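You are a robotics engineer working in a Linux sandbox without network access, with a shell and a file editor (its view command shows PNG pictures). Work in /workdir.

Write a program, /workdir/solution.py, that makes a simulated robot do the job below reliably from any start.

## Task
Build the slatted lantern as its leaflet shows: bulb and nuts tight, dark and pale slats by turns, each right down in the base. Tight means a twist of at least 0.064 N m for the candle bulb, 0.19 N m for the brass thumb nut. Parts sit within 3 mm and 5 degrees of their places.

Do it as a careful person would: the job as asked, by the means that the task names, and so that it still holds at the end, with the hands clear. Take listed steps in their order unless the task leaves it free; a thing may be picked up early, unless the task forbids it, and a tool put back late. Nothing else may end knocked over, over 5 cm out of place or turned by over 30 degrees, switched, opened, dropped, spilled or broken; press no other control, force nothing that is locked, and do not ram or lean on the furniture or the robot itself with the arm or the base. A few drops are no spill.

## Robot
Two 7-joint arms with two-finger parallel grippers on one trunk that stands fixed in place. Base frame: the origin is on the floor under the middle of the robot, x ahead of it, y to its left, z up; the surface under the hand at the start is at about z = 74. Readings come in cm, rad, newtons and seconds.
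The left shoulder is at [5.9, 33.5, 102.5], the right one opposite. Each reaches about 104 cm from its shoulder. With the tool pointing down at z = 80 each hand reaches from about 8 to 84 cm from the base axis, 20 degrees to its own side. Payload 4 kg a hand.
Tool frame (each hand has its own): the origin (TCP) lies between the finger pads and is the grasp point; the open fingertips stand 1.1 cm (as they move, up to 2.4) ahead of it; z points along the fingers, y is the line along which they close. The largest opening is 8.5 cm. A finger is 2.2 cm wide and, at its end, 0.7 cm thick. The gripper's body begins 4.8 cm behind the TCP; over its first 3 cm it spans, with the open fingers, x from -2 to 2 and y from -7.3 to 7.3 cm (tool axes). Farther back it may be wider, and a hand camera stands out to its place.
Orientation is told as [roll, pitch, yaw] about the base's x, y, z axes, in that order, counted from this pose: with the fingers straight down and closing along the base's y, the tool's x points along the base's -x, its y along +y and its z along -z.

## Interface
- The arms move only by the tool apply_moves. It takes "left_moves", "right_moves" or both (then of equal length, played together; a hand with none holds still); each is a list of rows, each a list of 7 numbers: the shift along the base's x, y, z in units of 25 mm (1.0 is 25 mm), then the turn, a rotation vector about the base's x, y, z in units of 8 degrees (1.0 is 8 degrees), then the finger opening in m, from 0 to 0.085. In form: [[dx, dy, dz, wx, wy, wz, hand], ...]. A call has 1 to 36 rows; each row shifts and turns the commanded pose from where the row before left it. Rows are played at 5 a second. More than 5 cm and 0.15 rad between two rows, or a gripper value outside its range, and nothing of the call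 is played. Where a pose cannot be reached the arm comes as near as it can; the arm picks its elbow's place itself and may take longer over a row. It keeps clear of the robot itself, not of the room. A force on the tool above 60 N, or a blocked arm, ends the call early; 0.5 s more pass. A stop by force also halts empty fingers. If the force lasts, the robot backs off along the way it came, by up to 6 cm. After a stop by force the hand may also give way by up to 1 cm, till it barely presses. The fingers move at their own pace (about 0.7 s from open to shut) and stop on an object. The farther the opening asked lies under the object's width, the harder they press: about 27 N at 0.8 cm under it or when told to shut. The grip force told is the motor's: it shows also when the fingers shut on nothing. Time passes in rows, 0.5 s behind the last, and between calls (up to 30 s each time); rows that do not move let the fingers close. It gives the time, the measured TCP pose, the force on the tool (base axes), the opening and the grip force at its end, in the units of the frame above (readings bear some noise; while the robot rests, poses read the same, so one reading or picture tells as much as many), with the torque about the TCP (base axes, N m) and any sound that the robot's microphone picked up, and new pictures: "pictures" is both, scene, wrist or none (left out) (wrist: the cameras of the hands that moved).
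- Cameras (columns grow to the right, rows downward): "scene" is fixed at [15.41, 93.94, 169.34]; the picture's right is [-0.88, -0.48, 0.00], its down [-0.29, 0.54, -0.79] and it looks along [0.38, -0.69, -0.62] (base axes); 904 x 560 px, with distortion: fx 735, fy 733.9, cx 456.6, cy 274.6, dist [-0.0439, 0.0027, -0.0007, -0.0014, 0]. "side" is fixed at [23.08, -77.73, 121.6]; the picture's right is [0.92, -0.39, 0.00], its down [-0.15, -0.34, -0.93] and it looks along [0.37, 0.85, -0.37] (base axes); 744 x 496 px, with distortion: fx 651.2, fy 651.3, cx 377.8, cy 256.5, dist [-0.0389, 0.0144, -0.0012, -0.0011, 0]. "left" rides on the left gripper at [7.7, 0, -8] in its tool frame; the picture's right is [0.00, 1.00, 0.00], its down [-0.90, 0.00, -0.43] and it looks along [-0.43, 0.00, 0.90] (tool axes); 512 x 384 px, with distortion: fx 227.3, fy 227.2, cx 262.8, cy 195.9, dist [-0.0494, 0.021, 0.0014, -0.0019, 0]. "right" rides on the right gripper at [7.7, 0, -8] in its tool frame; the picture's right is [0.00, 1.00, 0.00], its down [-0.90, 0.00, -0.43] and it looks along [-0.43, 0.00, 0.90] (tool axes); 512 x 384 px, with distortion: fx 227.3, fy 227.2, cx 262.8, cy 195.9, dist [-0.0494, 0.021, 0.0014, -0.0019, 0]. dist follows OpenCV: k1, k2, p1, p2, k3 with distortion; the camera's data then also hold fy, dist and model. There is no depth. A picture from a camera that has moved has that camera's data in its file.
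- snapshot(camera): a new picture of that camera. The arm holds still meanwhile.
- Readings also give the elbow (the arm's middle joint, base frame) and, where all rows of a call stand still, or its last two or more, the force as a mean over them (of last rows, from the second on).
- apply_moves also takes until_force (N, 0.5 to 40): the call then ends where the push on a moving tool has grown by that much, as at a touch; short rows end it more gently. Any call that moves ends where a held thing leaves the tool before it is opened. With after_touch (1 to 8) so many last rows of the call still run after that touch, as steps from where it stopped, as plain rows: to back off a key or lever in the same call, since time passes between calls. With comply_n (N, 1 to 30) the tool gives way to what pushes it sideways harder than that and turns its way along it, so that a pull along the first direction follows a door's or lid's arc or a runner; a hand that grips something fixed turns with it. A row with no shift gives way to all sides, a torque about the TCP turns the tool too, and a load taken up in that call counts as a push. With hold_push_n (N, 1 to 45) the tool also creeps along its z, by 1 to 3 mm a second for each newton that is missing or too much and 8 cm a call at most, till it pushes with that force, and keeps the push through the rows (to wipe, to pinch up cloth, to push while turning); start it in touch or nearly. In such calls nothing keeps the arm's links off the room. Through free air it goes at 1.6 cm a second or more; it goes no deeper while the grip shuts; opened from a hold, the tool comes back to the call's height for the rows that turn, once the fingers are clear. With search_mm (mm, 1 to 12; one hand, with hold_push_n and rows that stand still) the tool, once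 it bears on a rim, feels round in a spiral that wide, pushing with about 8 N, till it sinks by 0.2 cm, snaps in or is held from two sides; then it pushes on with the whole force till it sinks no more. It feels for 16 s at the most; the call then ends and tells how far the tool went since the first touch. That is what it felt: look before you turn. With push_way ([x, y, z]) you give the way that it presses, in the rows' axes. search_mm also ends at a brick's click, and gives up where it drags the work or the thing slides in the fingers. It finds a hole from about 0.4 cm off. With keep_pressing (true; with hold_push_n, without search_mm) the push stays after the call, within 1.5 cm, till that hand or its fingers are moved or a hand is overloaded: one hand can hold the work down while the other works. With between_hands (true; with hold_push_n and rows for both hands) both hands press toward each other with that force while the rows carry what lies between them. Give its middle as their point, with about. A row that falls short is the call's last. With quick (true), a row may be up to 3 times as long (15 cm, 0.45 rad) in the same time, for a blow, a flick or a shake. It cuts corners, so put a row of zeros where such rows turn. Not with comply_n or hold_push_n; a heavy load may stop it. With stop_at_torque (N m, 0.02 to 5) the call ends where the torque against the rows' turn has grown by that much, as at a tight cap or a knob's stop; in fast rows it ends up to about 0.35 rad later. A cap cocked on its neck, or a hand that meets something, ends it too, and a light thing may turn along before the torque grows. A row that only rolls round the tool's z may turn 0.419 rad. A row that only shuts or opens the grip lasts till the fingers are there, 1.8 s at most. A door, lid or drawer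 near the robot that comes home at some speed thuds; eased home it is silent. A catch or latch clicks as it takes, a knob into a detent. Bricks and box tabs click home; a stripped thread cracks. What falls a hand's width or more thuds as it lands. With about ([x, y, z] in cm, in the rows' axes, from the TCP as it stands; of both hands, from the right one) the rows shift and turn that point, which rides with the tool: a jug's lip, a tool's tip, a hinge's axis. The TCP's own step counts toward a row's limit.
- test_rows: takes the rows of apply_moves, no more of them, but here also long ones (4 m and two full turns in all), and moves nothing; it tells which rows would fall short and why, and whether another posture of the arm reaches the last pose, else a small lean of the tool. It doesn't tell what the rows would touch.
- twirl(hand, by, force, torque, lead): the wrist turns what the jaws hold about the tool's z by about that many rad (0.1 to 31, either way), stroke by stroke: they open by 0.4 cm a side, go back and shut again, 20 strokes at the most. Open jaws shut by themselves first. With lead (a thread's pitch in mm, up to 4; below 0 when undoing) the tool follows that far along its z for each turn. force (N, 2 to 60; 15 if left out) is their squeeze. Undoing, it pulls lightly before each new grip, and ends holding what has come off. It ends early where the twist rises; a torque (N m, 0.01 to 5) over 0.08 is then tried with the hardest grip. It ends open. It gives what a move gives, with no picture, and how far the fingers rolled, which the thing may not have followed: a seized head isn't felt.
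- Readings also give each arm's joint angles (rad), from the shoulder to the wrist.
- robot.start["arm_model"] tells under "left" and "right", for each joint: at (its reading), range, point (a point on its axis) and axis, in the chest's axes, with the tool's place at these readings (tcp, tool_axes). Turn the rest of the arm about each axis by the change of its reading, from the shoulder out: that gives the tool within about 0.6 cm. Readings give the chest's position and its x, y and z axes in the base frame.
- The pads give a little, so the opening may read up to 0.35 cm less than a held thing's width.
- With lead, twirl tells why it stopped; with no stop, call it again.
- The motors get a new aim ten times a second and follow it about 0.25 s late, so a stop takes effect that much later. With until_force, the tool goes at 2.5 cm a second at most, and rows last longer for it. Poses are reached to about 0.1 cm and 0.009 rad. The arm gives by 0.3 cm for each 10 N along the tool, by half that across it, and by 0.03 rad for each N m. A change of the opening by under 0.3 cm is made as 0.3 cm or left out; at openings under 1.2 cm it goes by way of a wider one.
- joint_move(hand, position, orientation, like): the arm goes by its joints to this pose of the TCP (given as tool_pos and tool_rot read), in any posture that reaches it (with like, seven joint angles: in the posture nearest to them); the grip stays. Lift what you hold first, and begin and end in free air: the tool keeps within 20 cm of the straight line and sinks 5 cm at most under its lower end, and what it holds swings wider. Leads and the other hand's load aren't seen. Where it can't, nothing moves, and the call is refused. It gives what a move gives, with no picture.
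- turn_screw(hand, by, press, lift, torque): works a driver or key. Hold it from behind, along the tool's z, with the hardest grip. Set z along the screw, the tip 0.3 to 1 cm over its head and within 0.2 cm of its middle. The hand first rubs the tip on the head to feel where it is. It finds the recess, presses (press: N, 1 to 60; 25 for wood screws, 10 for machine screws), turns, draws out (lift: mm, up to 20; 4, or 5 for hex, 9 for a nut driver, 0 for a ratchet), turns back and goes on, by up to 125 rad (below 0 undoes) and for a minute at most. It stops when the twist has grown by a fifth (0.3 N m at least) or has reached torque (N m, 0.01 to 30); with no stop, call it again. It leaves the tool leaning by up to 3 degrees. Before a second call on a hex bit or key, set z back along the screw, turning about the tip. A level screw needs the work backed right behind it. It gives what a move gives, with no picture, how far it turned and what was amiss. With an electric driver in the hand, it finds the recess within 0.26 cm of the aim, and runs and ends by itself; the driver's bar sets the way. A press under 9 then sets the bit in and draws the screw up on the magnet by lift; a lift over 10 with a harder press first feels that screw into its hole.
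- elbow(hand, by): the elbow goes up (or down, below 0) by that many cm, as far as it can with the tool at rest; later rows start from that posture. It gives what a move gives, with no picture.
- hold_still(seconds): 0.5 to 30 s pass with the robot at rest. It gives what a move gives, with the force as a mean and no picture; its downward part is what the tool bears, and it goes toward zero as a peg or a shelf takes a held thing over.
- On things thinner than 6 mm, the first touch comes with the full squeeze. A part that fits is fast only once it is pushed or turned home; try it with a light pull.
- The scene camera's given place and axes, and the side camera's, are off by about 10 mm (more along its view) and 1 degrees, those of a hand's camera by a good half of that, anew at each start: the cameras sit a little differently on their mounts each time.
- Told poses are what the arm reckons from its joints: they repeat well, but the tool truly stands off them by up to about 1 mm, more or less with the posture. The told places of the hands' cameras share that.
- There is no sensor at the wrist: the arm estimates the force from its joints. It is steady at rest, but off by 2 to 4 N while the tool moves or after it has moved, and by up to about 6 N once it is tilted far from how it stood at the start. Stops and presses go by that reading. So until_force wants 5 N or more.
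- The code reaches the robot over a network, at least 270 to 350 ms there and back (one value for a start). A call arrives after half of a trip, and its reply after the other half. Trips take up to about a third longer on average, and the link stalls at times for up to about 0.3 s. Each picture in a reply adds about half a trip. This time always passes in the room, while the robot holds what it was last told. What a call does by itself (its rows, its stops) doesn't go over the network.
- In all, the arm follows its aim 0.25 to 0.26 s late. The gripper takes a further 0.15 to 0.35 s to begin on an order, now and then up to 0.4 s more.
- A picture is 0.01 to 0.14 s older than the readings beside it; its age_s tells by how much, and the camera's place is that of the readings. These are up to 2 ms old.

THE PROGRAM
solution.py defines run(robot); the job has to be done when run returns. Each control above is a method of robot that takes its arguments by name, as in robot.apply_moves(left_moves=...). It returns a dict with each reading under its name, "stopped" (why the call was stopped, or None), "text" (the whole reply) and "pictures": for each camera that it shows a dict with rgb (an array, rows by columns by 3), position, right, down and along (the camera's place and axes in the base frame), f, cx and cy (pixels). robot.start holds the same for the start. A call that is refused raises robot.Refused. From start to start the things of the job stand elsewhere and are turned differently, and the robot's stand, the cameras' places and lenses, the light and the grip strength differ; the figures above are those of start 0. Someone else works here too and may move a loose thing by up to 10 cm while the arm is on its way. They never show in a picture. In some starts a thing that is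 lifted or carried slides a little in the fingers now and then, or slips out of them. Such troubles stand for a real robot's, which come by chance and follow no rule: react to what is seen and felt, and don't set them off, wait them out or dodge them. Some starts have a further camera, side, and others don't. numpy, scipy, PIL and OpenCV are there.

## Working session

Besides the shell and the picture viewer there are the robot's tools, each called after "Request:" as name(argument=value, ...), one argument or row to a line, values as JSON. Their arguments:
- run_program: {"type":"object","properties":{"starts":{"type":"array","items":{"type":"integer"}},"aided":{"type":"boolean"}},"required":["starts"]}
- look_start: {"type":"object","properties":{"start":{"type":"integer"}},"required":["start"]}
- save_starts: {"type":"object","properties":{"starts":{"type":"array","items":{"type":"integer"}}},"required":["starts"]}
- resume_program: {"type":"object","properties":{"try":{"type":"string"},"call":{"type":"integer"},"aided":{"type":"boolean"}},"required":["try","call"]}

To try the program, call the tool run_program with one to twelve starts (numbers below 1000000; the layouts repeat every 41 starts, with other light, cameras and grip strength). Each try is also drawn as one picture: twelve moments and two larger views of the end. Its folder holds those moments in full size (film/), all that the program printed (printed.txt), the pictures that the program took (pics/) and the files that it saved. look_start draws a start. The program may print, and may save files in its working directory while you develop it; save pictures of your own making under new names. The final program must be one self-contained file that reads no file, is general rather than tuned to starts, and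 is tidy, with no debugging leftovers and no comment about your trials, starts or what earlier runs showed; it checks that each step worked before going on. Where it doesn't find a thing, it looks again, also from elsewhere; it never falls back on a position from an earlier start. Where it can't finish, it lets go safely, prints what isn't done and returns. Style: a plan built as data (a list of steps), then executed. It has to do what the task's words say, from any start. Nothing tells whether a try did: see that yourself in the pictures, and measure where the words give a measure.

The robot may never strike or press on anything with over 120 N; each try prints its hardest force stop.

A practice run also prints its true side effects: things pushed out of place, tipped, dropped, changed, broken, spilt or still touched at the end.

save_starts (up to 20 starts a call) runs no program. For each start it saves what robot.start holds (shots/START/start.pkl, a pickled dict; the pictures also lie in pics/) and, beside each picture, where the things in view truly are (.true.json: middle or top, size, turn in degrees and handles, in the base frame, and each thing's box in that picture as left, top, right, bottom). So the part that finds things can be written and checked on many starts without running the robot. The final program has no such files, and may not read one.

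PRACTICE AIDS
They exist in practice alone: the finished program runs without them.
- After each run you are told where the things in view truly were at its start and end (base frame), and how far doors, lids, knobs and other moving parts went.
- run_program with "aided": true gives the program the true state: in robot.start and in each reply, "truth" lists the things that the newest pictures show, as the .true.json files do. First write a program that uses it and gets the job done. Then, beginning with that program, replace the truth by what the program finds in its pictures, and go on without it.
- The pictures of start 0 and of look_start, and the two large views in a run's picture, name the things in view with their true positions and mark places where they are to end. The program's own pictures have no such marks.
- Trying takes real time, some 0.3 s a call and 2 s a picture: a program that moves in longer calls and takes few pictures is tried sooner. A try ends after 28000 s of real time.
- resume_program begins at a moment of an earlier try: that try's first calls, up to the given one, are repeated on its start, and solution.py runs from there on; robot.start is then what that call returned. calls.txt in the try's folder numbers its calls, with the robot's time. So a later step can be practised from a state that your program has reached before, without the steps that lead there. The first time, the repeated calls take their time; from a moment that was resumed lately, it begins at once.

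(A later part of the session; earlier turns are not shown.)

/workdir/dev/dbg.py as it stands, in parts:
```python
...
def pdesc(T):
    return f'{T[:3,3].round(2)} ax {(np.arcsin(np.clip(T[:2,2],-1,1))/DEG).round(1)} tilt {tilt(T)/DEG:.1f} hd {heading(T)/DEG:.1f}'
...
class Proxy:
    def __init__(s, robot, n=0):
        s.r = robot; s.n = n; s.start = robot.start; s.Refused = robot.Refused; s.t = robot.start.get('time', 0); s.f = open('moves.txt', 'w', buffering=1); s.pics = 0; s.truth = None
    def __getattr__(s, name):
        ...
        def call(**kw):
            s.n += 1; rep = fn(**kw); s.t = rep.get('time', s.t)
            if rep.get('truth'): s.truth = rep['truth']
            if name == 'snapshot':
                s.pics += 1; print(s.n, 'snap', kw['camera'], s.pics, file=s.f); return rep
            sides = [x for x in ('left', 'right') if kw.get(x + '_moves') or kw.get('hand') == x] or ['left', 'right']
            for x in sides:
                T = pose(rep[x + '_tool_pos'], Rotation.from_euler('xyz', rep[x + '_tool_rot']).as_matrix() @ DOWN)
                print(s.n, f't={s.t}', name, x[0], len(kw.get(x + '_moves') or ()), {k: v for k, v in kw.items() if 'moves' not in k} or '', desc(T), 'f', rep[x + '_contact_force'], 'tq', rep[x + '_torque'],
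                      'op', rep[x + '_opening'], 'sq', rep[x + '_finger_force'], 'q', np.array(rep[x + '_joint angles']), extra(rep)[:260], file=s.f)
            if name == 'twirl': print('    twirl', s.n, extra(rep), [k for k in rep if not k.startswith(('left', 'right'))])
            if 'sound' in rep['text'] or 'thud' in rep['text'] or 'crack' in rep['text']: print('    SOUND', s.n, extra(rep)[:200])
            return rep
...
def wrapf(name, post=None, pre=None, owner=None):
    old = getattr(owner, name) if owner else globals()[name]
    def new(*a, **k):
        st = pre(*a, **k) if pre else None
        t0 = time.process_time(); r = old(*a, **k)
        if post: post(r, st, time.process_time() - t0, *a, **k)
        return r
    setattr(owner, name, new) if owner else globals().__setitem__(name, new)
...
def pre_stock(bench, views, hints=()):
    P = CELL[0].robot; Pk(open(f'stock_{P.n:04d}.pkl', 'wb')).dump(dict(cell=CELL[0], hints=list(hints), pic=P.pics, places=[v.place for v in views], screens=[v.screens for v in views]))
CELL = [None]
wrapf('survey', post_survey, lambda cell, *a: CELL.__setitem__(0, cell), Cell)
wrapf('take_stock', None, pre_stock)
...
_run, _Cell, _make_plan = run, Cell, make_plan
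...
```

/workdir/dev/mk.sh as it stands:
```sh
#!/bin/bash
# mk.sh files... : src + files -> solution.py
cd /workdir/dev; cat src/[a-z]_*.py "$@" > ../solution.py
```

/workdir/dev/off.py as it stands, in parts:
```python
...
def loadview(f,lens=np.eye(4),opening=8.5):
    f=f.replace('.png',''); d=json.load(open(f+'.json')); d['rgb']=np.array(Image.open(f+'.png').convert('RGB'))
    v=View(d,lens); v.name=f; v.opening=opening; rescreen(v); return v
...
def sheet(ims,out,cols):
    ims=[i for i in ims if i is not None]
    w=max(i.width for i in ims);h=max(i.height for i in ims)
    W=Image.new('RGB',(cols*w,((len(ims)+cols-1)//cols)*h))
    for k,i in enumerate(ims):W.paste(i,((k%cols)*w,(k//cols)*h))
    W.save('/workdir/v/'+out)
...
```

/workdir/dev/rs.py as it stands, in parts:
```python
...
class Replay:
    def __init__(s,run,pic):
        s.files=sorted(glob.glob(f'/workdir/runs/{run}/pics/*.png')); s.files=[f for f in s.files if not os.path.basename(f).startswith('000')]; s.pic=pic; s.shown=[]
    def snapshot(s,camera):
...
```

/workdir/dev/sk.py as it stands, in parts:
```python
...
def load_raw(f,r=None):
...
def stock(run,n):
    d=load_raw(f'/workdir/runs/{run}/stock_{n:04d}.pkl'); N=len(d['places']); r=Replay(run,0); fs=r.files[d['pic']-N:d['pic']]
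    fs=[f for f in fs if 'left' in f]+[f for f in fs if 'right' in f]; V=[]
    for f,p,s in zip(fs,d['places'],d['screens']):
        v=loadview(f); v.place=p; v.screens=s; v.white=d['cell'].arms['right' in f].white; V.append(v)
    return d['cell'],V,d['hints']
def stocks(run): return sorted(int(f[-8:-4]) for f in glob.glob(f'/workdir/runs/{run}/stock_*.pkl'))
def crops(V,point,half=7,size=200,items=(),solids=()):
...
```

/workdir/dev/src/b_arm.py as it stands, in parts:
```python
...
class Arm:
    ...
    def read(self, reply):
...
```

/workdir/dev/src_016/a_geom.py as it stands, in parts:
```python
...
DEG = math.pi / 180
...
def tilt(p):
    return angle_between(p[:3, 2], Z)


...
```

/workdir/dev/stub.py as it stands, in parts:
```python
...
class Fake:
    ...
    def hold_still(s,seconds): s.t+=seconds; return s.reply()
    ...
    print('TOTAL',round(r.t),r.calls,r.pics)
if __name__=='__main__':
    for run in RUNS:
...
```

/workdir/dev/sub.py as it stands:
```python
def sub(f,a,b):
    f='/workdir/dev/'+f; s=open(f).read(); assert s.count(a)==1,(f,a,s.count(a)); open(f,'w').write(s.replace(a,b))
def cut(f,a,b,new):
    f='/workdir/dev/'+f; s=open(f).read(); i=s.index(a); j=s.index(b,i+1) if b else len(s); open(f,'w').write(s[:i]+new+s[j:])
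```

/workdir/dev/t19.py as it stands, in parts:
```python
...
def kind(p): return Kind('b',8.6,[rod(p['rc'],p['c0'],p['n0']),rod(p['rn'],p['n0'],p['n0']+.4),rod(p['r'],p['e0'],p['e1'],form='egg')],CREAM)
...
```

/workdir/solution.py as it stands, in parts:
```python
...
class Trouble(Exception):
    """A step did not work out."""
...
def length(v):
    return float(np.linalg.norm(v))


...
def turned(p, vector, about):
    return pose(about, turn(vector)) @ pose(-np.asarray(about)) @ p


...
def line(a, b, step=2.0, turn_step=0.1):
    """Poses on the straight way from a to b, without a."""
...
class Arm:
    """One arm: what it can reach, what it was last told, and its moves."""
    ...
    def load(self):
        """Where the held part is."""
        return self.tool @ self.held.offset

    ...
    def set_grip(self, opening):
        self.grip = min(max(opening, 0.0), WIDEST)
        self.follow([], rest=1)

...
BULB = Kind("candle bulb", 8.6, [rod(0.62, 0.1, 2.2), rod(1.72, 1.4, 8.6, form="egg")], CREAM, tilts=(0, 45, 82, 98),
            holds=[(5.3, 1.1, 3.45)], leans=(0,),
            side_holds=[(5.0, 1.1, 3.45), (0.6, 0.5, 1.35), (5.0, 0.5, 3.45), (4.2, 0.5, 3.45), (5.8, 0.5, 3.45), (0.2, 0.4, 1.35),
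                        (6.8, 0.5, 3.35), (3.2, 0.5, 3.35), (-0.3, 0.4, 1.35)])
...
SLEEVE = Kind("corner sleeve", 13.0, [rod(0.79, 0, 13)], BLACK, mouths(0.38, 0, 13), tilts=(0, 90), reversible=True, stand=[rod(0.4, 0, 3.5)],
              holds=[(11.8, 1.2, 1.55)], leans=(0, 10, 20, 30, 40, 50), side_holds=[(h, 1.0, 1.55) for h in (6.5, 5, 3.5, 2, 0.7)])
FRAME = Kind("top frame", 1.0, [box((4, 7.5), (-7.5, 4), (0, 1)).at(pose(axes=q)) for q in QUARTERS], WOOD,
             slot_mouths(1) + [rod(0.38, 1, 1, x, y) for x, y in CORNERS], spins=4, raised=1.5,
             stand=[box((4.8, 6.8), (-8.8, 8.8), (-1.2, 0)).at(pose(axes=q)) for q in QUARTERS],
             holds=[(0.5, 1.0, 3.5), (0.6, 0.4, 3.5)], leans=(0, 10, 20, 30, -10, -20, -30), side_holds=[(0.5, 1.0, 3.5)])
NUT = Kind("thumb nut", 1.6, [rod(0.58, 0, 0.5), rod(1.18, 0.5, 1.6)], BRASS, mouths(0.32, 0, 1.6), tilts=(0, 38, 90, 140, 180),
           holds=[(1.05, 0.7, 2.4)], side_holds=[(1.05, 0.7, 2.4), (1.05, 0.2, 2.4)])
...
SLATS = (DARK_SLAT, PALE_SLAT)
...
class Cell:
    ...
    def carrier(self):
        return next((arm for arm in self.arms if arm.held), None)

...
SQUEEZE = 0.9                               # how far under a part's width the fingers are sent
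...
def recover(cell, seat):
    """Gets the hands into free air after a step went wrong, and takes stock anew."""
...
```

View /workdir/v/a.png

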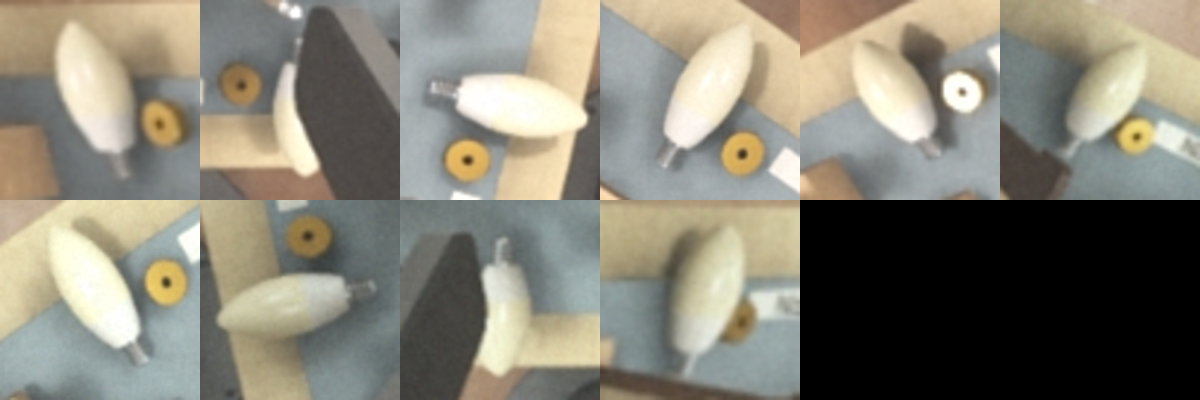

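```bash
cd /workdir/dev; export OMP_NUM_THREADS=1; ls ../runs/016_start12/pics/*.png | tail -16; ls ../runs/016_start12/state* | tail -2; tail -30 ../runs/016_start12/log.txt | cut -c1-150; cat > t35.py <<'E'
exec(open('sk.py').read())
fs=sorted(glob.glob('/workdir/runs/016_start12/pics/*.png'))[-14:]
V=[loadview(f) for f in fs]
sheet(crops(V,(56.4,-21.5,78.6),14,300),'a.png',4)
E
python t35.py
```

```text
../runs/016_start12/pics/895_right.png
../runs/016_start12/pics/897_left.png
../runs/016_start12/pics/898_right.png
../runs/016_start12/pics/939_left.png
../runs/016_start12/pics/940_right.png
../runs/016_start12/pics/943_right.png
../runs/016_start12/pics/945_right.png
../runs/016_start12/pics/954_right.png
../runs/016_start12/pics/957_left.png
../runs/016_start12/pics/958_right.png
../runs/016_start12/pics/961_left.png
../runs/016_start12/pics/962_right.png
../runs/016_start12/pics/969_left.png
../runs/016_start12/pics/970_right.png
../runs/016_start12/pics/973_left.png
../runs/016_start12/pics/974_right.png
../runs/016_start12/state_26.pkl
../runs/016_start12/state_27.pkl
    sight 1165 lr pale slat: [68.57  0.33 92.01] ax [ 0.8 -0.5] tilt 1.0 hd -0.3 moved [-0.35  0.13 -0.19] 0.8deg merit 0.77 agr 0.77 seen 1.85 cpu 0.
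    steer 1166 x1 miss [-0.05 -0.04 -0.09] ax [-0.08  0.02] tool [ 68.12   0.01 111.01] yaw -0 lean 25
    sight 1168 lr pale slat: [68.84  0.07 91.88] ax [-0.3 -0. ] tilt 0.3 hd 0.3 moved [ 0.05  0.02 -0.28] 0.5deg merit 0.76 agr 0.76 seen 1.86 cpu 0.4
    steer 1170 x2 miss [0.   0.04 0.01] ax [-0.11  0.03] tool [ 68.12   0.06 111.38] yaw -1 lean 25
    lower 1171 short -0.35 miss [-0.04  0.04] f [-0.5  0.8 -1.1] op 0.51 
    sight 1173 lr pale slat: [68.92 -0.07 75.8 ] ax [-0.4  0.4] tilt 0.6 hd -0.1 moved [ 0.07 -0.24  0.01] 0.6deg merit 0.10 agr 0.50 seen 0.57 cpu 0.
    sight 1177 lr pale slat: [68.86  0.08 76.18] ax [ 0.  -0.1] tilt 0.1 hd -0.0 moved [-0.04 -0.05  0.03] 0.2deg merit 0.14 agr 0.70 seen 0.69 cpu 0.
STEP 25 call 1177 t=2778.1 real 6812: pale slat into the near side
    pick 1177 right [ 55.17 -31.34  94.22] yaw 1 lean 25 held [-0.64  0.   18.67] yaw 0 lean 25 open 2.3 cost 1.71
    sight 1179 r pale slat: [ 55.95 -31.29  75.55] ax [-0.4  0. ] tilt 0.4 hd 0.6 moved [-0.    0.07  0.  ] 0.1deg merit 0.30 agr 0.30 seen 0.89 cpu 0
pale slat into the near side: the right arm stopped: stopped in row 6 (right hand): the held thing left the tool; the commanded pose is now the measur
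  RECOVER 1183
    survey cpu 6 lantern [66.99  5.93 77.65] ax [0. 0.] tilt 0.0 hd -0.0
      pale slat [ 56.73 -13.33  76.48] ax [ -0.7 -86.8] tilt 93.1 hd -0.7 0.53
      bulb holder [61.48 -8.53 75.32] ax [ 0.  -0.1] tilt 0.1 hd 0.1 0.47
pale slat into the near side: the pale slat cannot be taken as it lies
  RECOVER 1209
    survey cpu 1 lantern [66.99  5.93 77.65] ax [0. 0.] tilt 0.0 hd -0.0
      pale slat [ 56.51 -13.58  76.49] ax [  0.1 -86.8] tilt 93.2 hd 0.2 0.43
      bulb holder [61.48 -8.53 75.32] ax [ 0.  -0.1] tilt 0.1 hd 0.1 0.47
pale slat into the near side: the pale slat cannot be taken as it lies
  RECOVER 1234
    survey cpu 1 lantern [66.99  5.93 77.65] ax [0. 0.] tilt 0.0 hd -0.0
      pale slat [ 56.74 -13.6   76.51] ax [ -1.6 -86.4] tilt 93.2 hd -1.6 0.25
      bulb holder [61.48 -8.53 75.32] ax [ 0.  -0.1] tilt 0.1 hd 0.1 0.47
pale slat into the near side: the pale slat cannot be taken as it lies
STEP 26 call 1260 t=2941.0 real 7013: let go
STEP 27 call 1260 t=2941.0 real 7013: hands clear
Not done: pale slat into the near side; hands clear
END call 1262 t=2947.4 real 7018 pics 330
```

View /workdir/v/a.png

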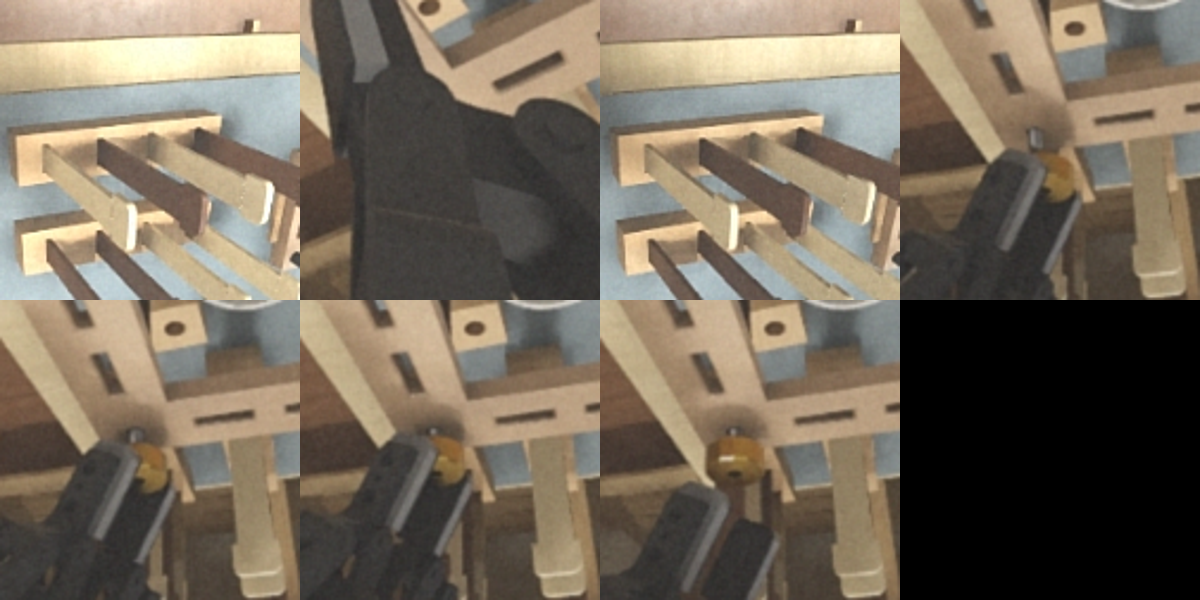

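```bash
cd /workdir/dev; export OMP_NUM_THREADS=1; sed -i "s#s.files=sorted(glob.glob(f'/workdir/runs/{run}/pics/\*.png'));#s.files=sorted(glob.glob(f'/workdir/runs/{run}/pics/*.png'),key=lambda f:int(os.path.basename(f).split('_')[0]));#" rs.py; cat > t35.py <<'E'
exec(open('sk.py').read())
fs=Replay('016_start12',0).files[-14:]
V=[loadview(f) for f in fs]
sheet(crops(V,(56.4,-21.5,78.6),14,300),'a.png',4)
E
python t35.py
```

```text
(no output)
```

View /workdir/v/a.png

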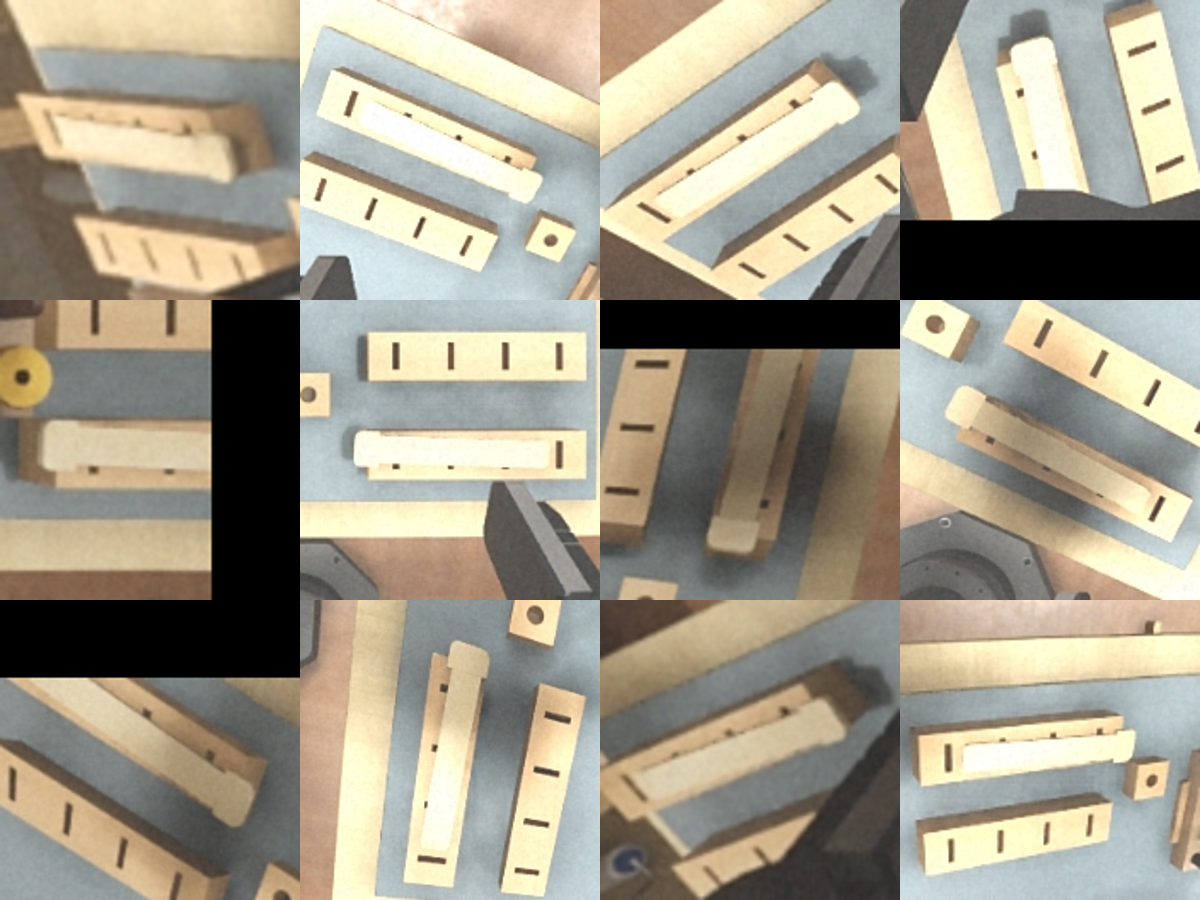

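```bash
cd /workdir/dev; export OMP_NUM_THREADS=1; python - <<'E'
from sub import *
sub('dbg.py',"            if rep.get('truth'): s.truth = rep['truth']\n","            if rep.get('truth'): s.truth = rep['truth']\n            if name == 'snapshot': s.truths = (s.truths + [rep.get('truth')])[-14:]\n")
sub('dbg.py',"s.pics = 0; s.truth = None","s.pics = 0; s.truth = None; s.truths = []")
sub('dbg.py',"screens=[v.screens for v in views]))","screens=[v.screens for v in views], truths=P.truths, dropped=DROPPED[:]))")
sub('dbg.py',"CELL = [None]\n","CELL = [None]; DROPPED = []\n")
E
cat > inject.py <<'E'

# ---- practice drops ----
import random
RND = random.Random(); BUDGET = [None]
DROP = globals().get('DROP', lambda kind: False); EARLY = globals().get('EARLY', 0.5)
def post_hold(r, st, dt, arm, held):
    if not RND.__dict__.get('seeded'): RND.seed(int(abs(arm.robot.start['left_tool_pos'][0] * 1e4 + arm.robot.start['right_tool_pos'][2] * 1e2))); RND.seeded = True
    BUDGET[0] = (RND.uniform(4, 8) if RND.random() < EARLY else RND.uniform(8, 55)) if DROP(held.part.kind) else None
wrapf('take_hold', post_hold)
_go = Arm.go
def go(arm, path, **o):
    if arm.held and BUDGET[0] is not None and path:
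        last, out = arm.tool, []
        for p in [q for a, b in zip([arm.tool] + path, path) for q in line(a, b, 1.0)]:
            BUDGET[0] -= length(p[:3, 3] - last[:3, 3]); last = p
            if BUDGET[0] < 0:
                kick = np.array([RND.gauss(0, 1), RND.gauss(0, 1), 0]) * 0.25 / max(arm.held.part.kind.height, 6)
                _go(arm, out[1::2] + [turned(p, kick, p[:3, 3])]); BUDGET[0] = None
                part = arm.held.part; DROPPED.append((part.kind.name, arm.load())); print('  DROP', arm.robot.n, part.kind.name, pdesc(arm.load()))
                arm.set_grip(arm.opening + 1.5); arm.robot.hold_still(seconds=1.0)
                arm.set_grip(arm.held.width - SQUEEZE)
                raise Trouble(f'the {part.kind.name} was dropped')
            out.append(p)
    return _go(arm, path, **o)
Arm.go = go
_let_go = let_go
def let_go(arm):
    if not any(a.held for a in CELL[0].arms if a is not arm): BUDGET[0] = None
    _let_go(arm)
E
cat > x_data.py <<'E'

# ---- data mode: after a drop only pictures are taken, and the step is left ----
def carry_out(cell, step):
    print(f'STEP 0 call {cell.robot.n} t={cell.robot.t}: {step.title}')
    try: step.action(cell, step.seat)
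    except (Trouble, cell.robot.Refused) as t:
        print(step.title, t); arm = cell.carrier()
        if arm: cell.bench.parts.remove(arm.held.part)
        global take_stock
        take_stock = pre_stock
        try: recover(cell, step.seat)
        except Trouble as t: print('recover failed', t)
    return True
def make_plan():
    P = _make_plan(); return [P[k] for k in STEPS]
E
cat > x_a.py <<'E'
DROP = lambda kind: kind in SLATS
STEPS = [0, 5, 6, 7, 8, 9, 18, 22, 19, 23, 20, 24, 21, 25]
E
./mk.sh x_a.py dbg.py inject.py x_data.py; python -c "import ast;ast.parse(open('../solution.py').read())"
```

```text
(no output)
```

Request:
run_program(
  starts=[4,16,17,18],
  aided=true,
)

```text
start 4: the program ran to its end; ended at 836 s after 434 calls; force stops 0; side effects: ln slat7 on the floor; picture: runs/018_start4/film.png
truly, at the start (base frame, cm): brass collar middle [76.0, 17.0, 75.9], turned -90.0 degrees; opal shade middle [65.0, 20.7, 80.7], turned 115.0 degrees; top frame middle [72.5, 33.0, 76.9], turned -90.0 degrees; corner sleeve middle [58.5, 40.0, 81.7], turned -90.0 degrees; corner sleeve middle [58.5, 34.5, 81.7], turned -90.0 degrees; corner sleeve middle [58.5, 29.0, 81.7], turned -90.0 degrees; corner sleeve middle [58.5, 23.5, 81.7], turned -90.0 degrees; dark slat middle [56.0, -21.3, 84.4], turned 0.0 degrees; pale slat middle [65.0, -26.3, 84.4], turned 0.0 degrees; dark slat middle [56.0, -31.3, 84.4], turned 0.0 degrees; pale slat middle [56.0, -26.3, 84.4], turned 0.0 degrees; dark slat middle [65.0, -36.3, 84.4], turned 0.0 degrees; pale slat middle [65.0, -21.3, 84.4], turned 0.0 degrees; dark slat middle [65.0, -31.3, 84.4], turned 0.0 degrees; pale slat middle [56.0, -36.3, 84.4], turned 0.0 degrees;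 candle bulb middle [61.5, -13.5, 79.8], turned -90.0 degrees
truly, at the end (base frame, cm): brass collar middle [76.0, 17.0, 75.9], turned -90.0 degrees; opal shade middle [65.0, 20.7, 80.7], turned 115.0 degrees; top frame middle [67.0, 0.9, 91.1], turned -90.0 degrees; corner sleeve middle [61.2, -4.9, 84.1], turned -108.0 degrees; corner sleeve middle [61.2, 6.8, 84.1], turned -98.0 degrees; corner sleeve middle [72.8, -5.0, 84.1], turned -126.0 degrees; corner sleeve middle [72.8, 6.6, 84.1], turned -98.0 degrees; dark slat middle [59.1, -15.0, 78.1], turned -98.0 degrees; pale slat middle [76.3, -22.0, 75.4], turned -69.0 degrees; dark slat middle [56.0, -31.8, 84.4], turned 0.0 degrees; pale slat middle [68.6, -5.0, 86.4], turned -1.0 degrees; dark slat middle [65.0, -36.8, 84.4], turned 0.0 degrees; pale slat middle [65.0, -21.8, 84.4], turned 0.0 degrees; dark slat middle [59.5, -37.9, 75.4], turned -2.0 degrees; pale slat middle [11.0, -40.2, 0.2], turned 126.0 degrees; candle bulb middle [61.6, -13.4, 79.8], turned -91.0 degrees
dark slat into the far side the dark slat was dropped
pale slat into the far side the pale slat was dropped
dark slat into the left side the dark slat was dropped
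pale slat into the left side the pale slat was dropped
dark slat into the right side the dark slat was dropped
pale slat into the right side the pale slat was dropped
dark slat into the near side the dark slat is not where it was
pale slat into the near side the pale slat was dropped
The lantern is built.
END call 434 t=834.5 real 1192 pics 184

start 16: the program ran to its end; ended at 818 s after 422 calls; force stops 0; side effects: none; picture: runs/018_start16/film.png
truly, at the start (base frame, cm): brass collar middle [75.7, 24.9, 75.9], turned 93.0 degrees; opal shade middle [52.7, 33.3, 80.7], turned 164.0 degrees; top frame middle [72.5, 38.0, 76.9], turned -90.0 degrees; corner sleeve middle [58.5, 45.0, 81.7], turned -90.0 degrees; corner sleeve middle [58.5, 39.5, 81.7], turned -90.0 degrees; corner sleeve middle [58.5, 34.0, 81.7], turned -90.0 degrees; corner sleeve middle [58.5, 28.5, 81.7], turned -90.0 degrees; dark slat middle [56.0, -16.3, 84.4], turned 0.0 degrees; pale slat middle [65.0, -21.3, 84.4], turned 0.0 degrees; dark slat middle [56.0, -26.3, 84.4], turned 0.0 degrees; pale slat middle [56.0, -21.3, 84.4], turned 0.0 degrees; dark slat middle [65.0, -31.3, 84.4], turned 0.0 degrees; pale slat middle [65.0, -16.3, 84.4], turned 0.0 degrees; dark slat middle [65.0, -26.3, 84.4], turned 0.0 degrees; pale slat middle [56.0, -31.3, 84.4], turned 0.0 degrees; candle bulb middle [64.9, -11.5, 79.5], turned -115.0 degrees
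truly, at the end (base frame, cm): brass collar middle [75.7, 24.9, 75.9], turned 93.0 degrees; opal shade middle [52.7, 33.3, 80.7], turned 164.0 degrees; top frame middle [67.0, 6.0, 91.1], turned 180.0 degrees; corner sleeve middle [61.1, 0.2, 84.1], turned -136.0 degrees; corner sleeve middle [61.2, 11.9, 84.1], turned -104.0 degrees; corner sleeve middle [72.8, 0.2, 84.1], turned -125.0 degrees; corner sleeve middle [72.9, 11.8, 84.1], turned -109.0 degrees; dark slat middle [55.9, -16.2, 84.4], turned 0.0 degrees; pale slat middle [65.1, -24.2, 86.0], turned 0.0 degrees; dark slat middle [56.0, -26.2, 84.4], turned 0.0 degrees; pale slat middle [68.9, 0.2, 85.0], turned 0.0 degrees; dark slat middle [68.7, -31.0, 85.6], turned 0.0 degrees; pale slat middle [65.0, -16.6, 84.4], turned 0.0 degrees; dark slat middle [65.0, -26.8, 84.4], turned 0.0 degrees; pale slat middle [59.8, -24.9, 78.6], turned -28.0 degrees; candle bulb middle [64.9, -11.5, 79.5], turned -115.0 degrees
dark slat into the far side the dark slat was dropped
pale slat into the far side the pale slat was dropped
dark slat into the left side the dark slat was dropped
pale slat into the left side the pale slat was dropped
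dark slat into the right side the dark slat was dropped
dark slat into the near side the dark slat was dropped
pale slat into the near side the pale slat was dropped
The lantern is built.
END call 422 t=816.9 real 1167 pics 178

start 17: the program ran to its end; ended at 856 s after 428 calls; force stops 0; side effects: none; picture: runs/018_start17/film.png
truly, at the start (base frame, cm): brass collar middle [70.4, 16.7, 75.9], turned -121.0 degrees; opal shade middle [51.3, 24.8, 80.7], turned -86.0 degrees; top frame middle [72.5, 33.0, 76.9], turned -90.0 degrees; corner sleeve middle [58.5, 40.0, 81.7], turned -90.0 degrees; corner sleeve middle [58.5, 34.5, 81.7], turned -90.0 degrees; corner sleeve middle [58.5, 29.0, 81.7], turned -90.0 degrees; corner sleeve middle [58.5, 23.5, 81.7], turned -90.0 degrees; dark slat middle [56.0, -21.3, 84.4], turned 0.0 degrees; pale slat middle [65.0, -26.3, 84.4], turned 0.0 degrees; dark slat middle [56.0, -31.3, 84.4], turned 0.0 degrees; pale slat middle [56.0, -26.3, 84.4], turned 0.0 degrees; dark slat middle [65.0, -36.3, 84.4], turned 0.0 degrees; pale slat middle [65.0, -21.3, 84.4], turned 0.0 degrees; dark slat middle [65.0, -31.3, 84.4], turned 0.0 degrees; pale slat middle [56.0, -36.3, 84.4], turned 0.0 degrees; candle bulb middle [61.5, -13.5, 79.8], turned -90.0 degrees
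truly, at the end (base frame, cm): brass collar middle [70.4, 16.7, 75.9], turned -121.0 degrees; opal shade middle [51.3, 24.8, 80.7], turned -86.0 degrees; top frame middle [67.0, 1.1, 91.1], turned -90.0 degrees; corner sleeve middle [61.1, -4.8, 84.1], turned -111.0 degrees; corner sleeve middle [61.2, 6.9, 84.1], turned -100.0 degrees; corner sleeve middle [72.8, -4.8, 84.1], turned -125.0 degrees; corner sleeve middle [72.8, 6.8, 84.1], turned -94.0 degrees; dark slat middle [63.1, 20.2, 75.4], turned 14.0 degrees; pale slat middle [68.8, -5.0, 86.4], turned 0.0 degrees; dark slat middle [56.0, -31.6, 84.4], turned 0.0 degrees; pale slat middle [64.2, 2.9, 86.4], turned -2.0 degrees; dark slat middle [65.0, -36.6, 84.4], turned 0.0 degrees; pale slat middle [72.8, 2.9, 85.0], turned 90.0 degrees; dark slat middle [65.0, -31.2, 84.4], turned 0.0 degrees; pale slat middle [58.2, -36.3, 85.9], turned 0.0 degrees; candle bulb middle [61.5, -13.5, 79.8], turned -90.0 degrees
dark slat into the far side the dark slat was dropped
dark slat into the left side the dark slat was dropped
pale slat into the left side the pale slat was dropped
dark slat into the right side the dark slat was dropped
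pale slat into the right side the pale slat was dropped
dark slat into the near side the dark slat was dropped
pale slat into the near side the pale slat was dropped
The lantern is built.
END call 428 t=854.7 real 1241 pics 174

start 18: the program ran to its end; ended at 813 s after 416 calls; force stops 0; side effects: ln slat7 on the floor; picture: runs/018_start18/film.png
truly, at the start (base frame, cm): brass collar middle [76.0, 17.0, 75.9], turned -90.0 degrees; opal shade middle [68.6, 20.9, 80.7], turned 18.0 degrees; top frame middle [72.5, 33.0, 76.9], turned -90.0 degrees; corner sleeve middle [58.5, 40.0, 81.7], turned -90.0 degrees; corner sleeve middle [58.5, 34.5, 81.7], turned -90.0 degrees; corner sleeve middle [58.5, 29.0, 81.7], turned -90.0 degrees; corner sleeve middle [58.5, 23.5, 81.7], turned -90.0 degrees; dark slat middle [56.0, -21.3, 84.4], turned 0.0 degrees; pale slat middle [65.0, -26.3, 84.4], turned 0.0 degrees; dark slat middle [56.0, -31.3, 84.4], turned 0.0 degrees; pale slat middle [56.0, -26.3, 84.4], turned 0.0 degrees; dark slat middle [65.0, -36.3, 84.4], turned 0.0 degrees; pale slat middle [65.0, -21.3, 84.4], turned 0.0 degrees; dark slat middle [65.0, -31.3, 84.4], turned 0.0 degrees; pale slat middle [56.0, -36.3, 84.4], turned 0.0 degrees; candle bulb middle [63.1, -16.8, 79.5], turned 156.0 degrees
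truly, at the end (base frame, cm): brass collar middle [76.0, 17.0, 75.9], turned -90.0 degrees; opal shade middle [68.6, 20.9, 80.7], turned 18.0 degrees; top frame middle [67.1, 1.0, 91.1], turned -90.0 degrees; corner sleeve middle [61.3, -4.8, 84.1], turned -107.0 degrees; corner sleeve middle [61.2, 6.8, 84.1], turned -104.0 degrees; corner sleeve middle [72.9, -4.8, 84.1], turned -121.0 degrees; corner sleeve middle [72.9, 6.8, 84.1], turned -94.0 degrees; dark slat middle [53.5, -9.4, 75.4], turned -7.0 degrees; pale slat middle [56.1, -25.7, 79.6], turned -159.0 degrees; dark slat middle [57.5, -31.2, 85.9], turned 0.0 degrees; pale slat middle [69.0, -4.8, 85.0], turned -1.0 degrees; dark slat middle [65.0, -36.8, 84.4], turned 0.0 degrees; pale slat middle [67.8, -12.9, 76.8], turned -168.0 degrees; dark slat middle [65.4, -34.3, 86.7], turned 0.0 degrees; pale slat middle [38.1, -18.6, 0.2], turned 144.0 degrees; candle bulb middle [59.2, -17.2, 77.0], turned 76.0 degrees
dark slat into the far side the dark slat was dropped
pale slat into the far side the pale slat was dropped
dark slat into the left side the dark slat was dropped
pale slat into the left side the pale slat was dropped
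dark slat into the right side the dark slat was dropped
dark slat into the near side the dark slat is not where it was
pale slat into the near side the pale slat was dropped
The lantern is built.
END call 416 t=811.4 real 1179 pics 179
```

```bash
cd /workdir/dev; export OMP_NUM_THREADS=1; cat > t36.py <<'E'
exec(open('sk.py').read())
def truths(run,n):
    d=load_raw(f'/workdir/runs/{run}/stock_{n:04d}.pkl'); out={}
    for tr in d['truths']:
        for t in (tr if isinstance(tr,list) else [x for v in (tr or {}).values() for x in (v if isinstance(v,list) else [v])]):
            if isinstance(t,dict) and 'centre' in t: out[(t['name'],tuple(np.round(np.array(t['centre'])/.7)))]=t
    return list(out.values()),d['dropped']
if __name__=='__main__':
  for run in sys.argv[1:]:
    old=[]; nd=0
    for n in stocks(run):
        T,D=truths(run,n); new=[t for t in T if not any(o['name']==t['name'] and length(np.subtract(o['centre'],t['centre']))<0.8 for o in old)]
        if old: print(run,n,*[(k,p[:3,3].round(1).tolist(),round(tilt(p)/DEG)) for k,p in D[nd:]],'->',*[(t['name'],t['centre'],t.get('yaw'),t.get('tilt')) for t in new if t['name'] in [k for k,p in D] or 'bulb' in t['name']])
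        old=T; nd=len(D)
E
python t36.py 018_start{4,16,17,18}
```

```text
018_start4 186 ('dark slat', [65.3, -27.3, 95.4], 8) -> ('dark slat', [59.5, -37.9, 75.4], -2.0, 90)
018_start4 221 ('pale slat', [65.1, -21.3, 84.7], 1) ->
018_start4 258 ('dark slat', [60.1, -12.4, 95.2], 0) -> ('dark slat', [59.1, -15.0, 78.1], -98.0, 77)
018_start4 295 ('pale slat', [65.1, -26.3, 82.0], 1) -> ('pale slat', [76.3, -22.0, 75.4], -69.0, 90)
018_start4 330 ('dark slat', [56.4, -31.7, 83.7], 2) ->
018_start4 370 ('pale slat', [69.1, -4.6, 94.5], 1) -> ('pale slat', [68.6, -5.0, 86.4], -1.0, 4)
018_start4 398 ->
018_start4 434 ('pale slat', [60.0, -18.3, 97.7], 31) -> ('pale slat', [11.0, -40.2, 0.2], 126.0, 90)
018_start16 189 ('dark slat', [55.8, -16.6, 81.0], 2) ->
018_start16 224 ('pale slat', [65.1, -16.5, 81.9], 2) ->
018_start16 259 ('dark slat', [65.1, -26.6, 83.7], 2) ->
018_start16 295 ('pale slat', [65.3, -21.1, 82.7], 1) -> ('pale slat', [65.1, -24.2, 86.0], 0.0, 19)
018_start16 330 ('dark slat', [55.7, -26.6, 81.2], 2) ->
018_start16 386 ('dark slat', [64.4, -31.6, 83.6], 2) -> ('pale slat', [68.9, 0.2, 85.0], 0.0, 0) ('dark slat', [68.7, -31.1, 85.7], 0.0, 28)
018_start16 422 ('pale slat', [56.3, -31.8, 82.8], 2) -> ('pale slat', [59.8, -24.9, 78.6], -28.0, 90)
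018_start17 181 ('dark slat', [65.1, -31.7, 83.3], 2) ->
018_start17 243 ('dark slat', [64.3, -2.9, 95.1], 1) -> ('dark slat', [63.1, 20.2, 75.4], 14.0, 90)
018_start17 280 ('pale slat', [64.4, 3.1, 95.1], 1) -> ('pale slat', [64.2, 2.9, 86.4], -2.0, 1)
018_start17 317 ('dark slat', [55.7, -31.8, 84.2], 2) ->
018_start17 357 ('pale slat', [68.9, -4.9, 94.3], 0) -> ('pale slat', [68.8, -5.0, 86.4], 0.0, 4)
018_start17 392 ('dark slat', [65.1, -36.7, 82.8], 2) ->
018_start17 428 ('pale slat', [55.6, -36.4, 80.2], 1) -> ('pale slat', [58.2, -36.3, 85.9], 0.0, 16)
018_start18 182 ('dark slat', [65.4, -31.2, 89.0], 1) -> ('dark slat', [65.4, -34.3, 86.7], 0.0, 20)
018_start18 217 ('pale slat', [65.1, -21.2, 80.1], 1) -> ('pale slat', [67.6, -12.8, 76.8], -172.0, 81) ('candle bulb', [59.2, -17.3, 77.0], 76.0, 98)
018_start18 253 ('dark slat', [56.1, -21.1, 83.8], 0) -> ('dark slat', [53.5, -9.4, 75.4], -7.0, 90)
018_start18 289 ('pale slat', [65.5, -26.4, 82.8], 2) -> ('pale slat', [56.1, -25.7, 79.6], -159.0, 90)
018_start18 324 ('dark slat', [55.6, -31.3, 85.5], 1) -> ('dark slat', [57.5, -31.1, 85.9], 0.0, 12)
018_start18 379 -> ('pale slat', [69.0, -4.8, 85.0], -1.0, 0)
018_start18 416 ('pale slat', [57.1, -24.4, 96.5], 22) -> ('pale slat', [38.1, -18.6, 0.2], 144.0, 90)
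```

View /workdir/runs/018_start17/film.png

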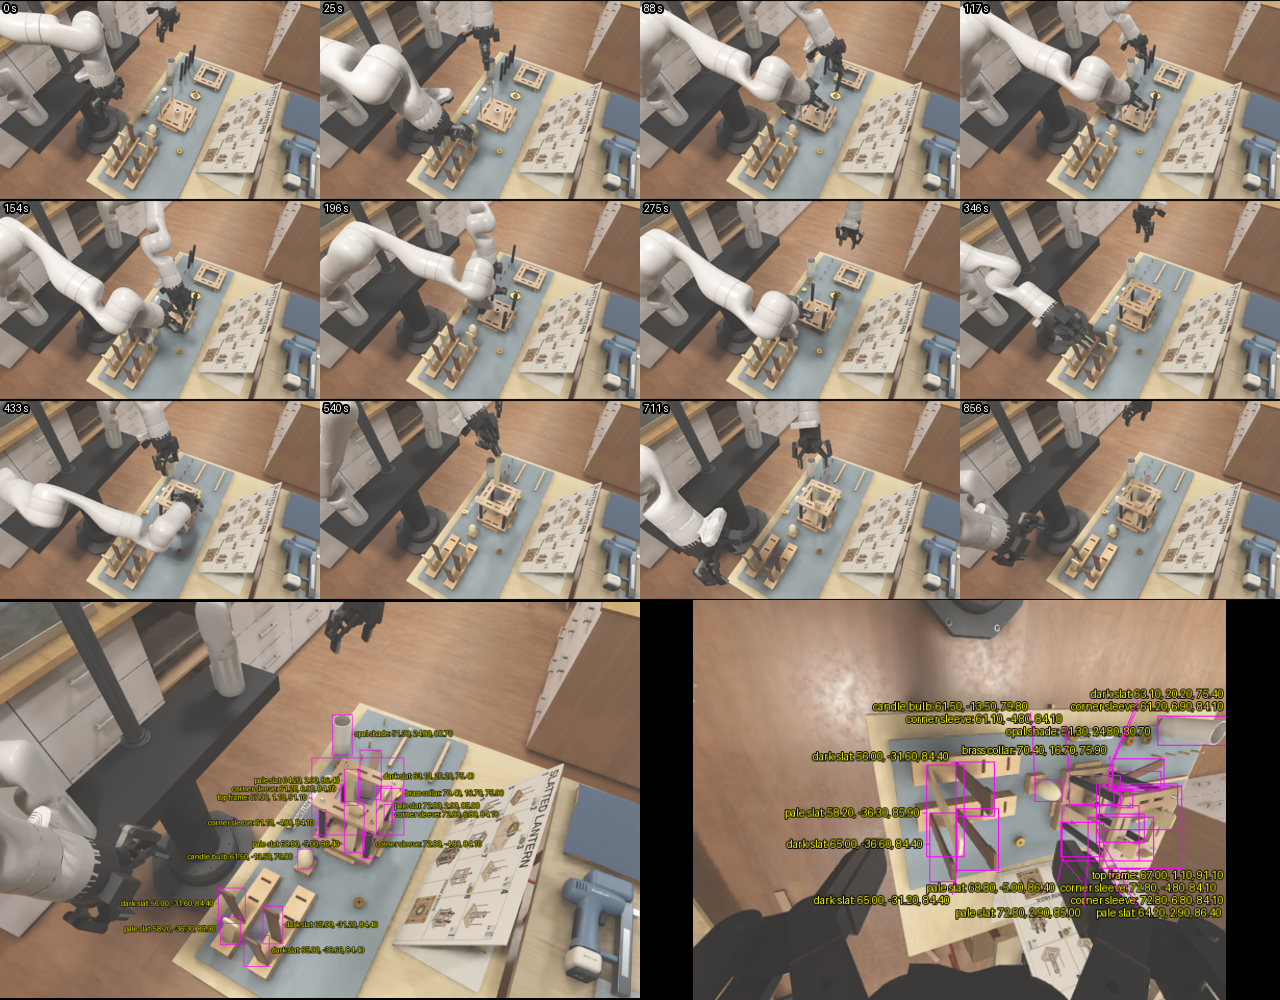

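```bash
cd /workdir/dev; cat > x_b.py <<'E'
DROP = lambda kind: kind in (SLEEVE, FRAME, NUT, BULB) or RND.random() < 0.65
STEPS = [0, 1, 4, 5, 6, 7, 8, 9, 14, 16, 2]
E
sed -i 's/RND.uniform(8, 55))/RND.uniform(8, 55 if held.part.kind in SLATS else 42))/' inject.py
./mk.sh x_b.py dbg.py inject.py x_data.py; python -c "import ast;ast.parse(open('../solution.py').read())"
```

```text
(no output)
```

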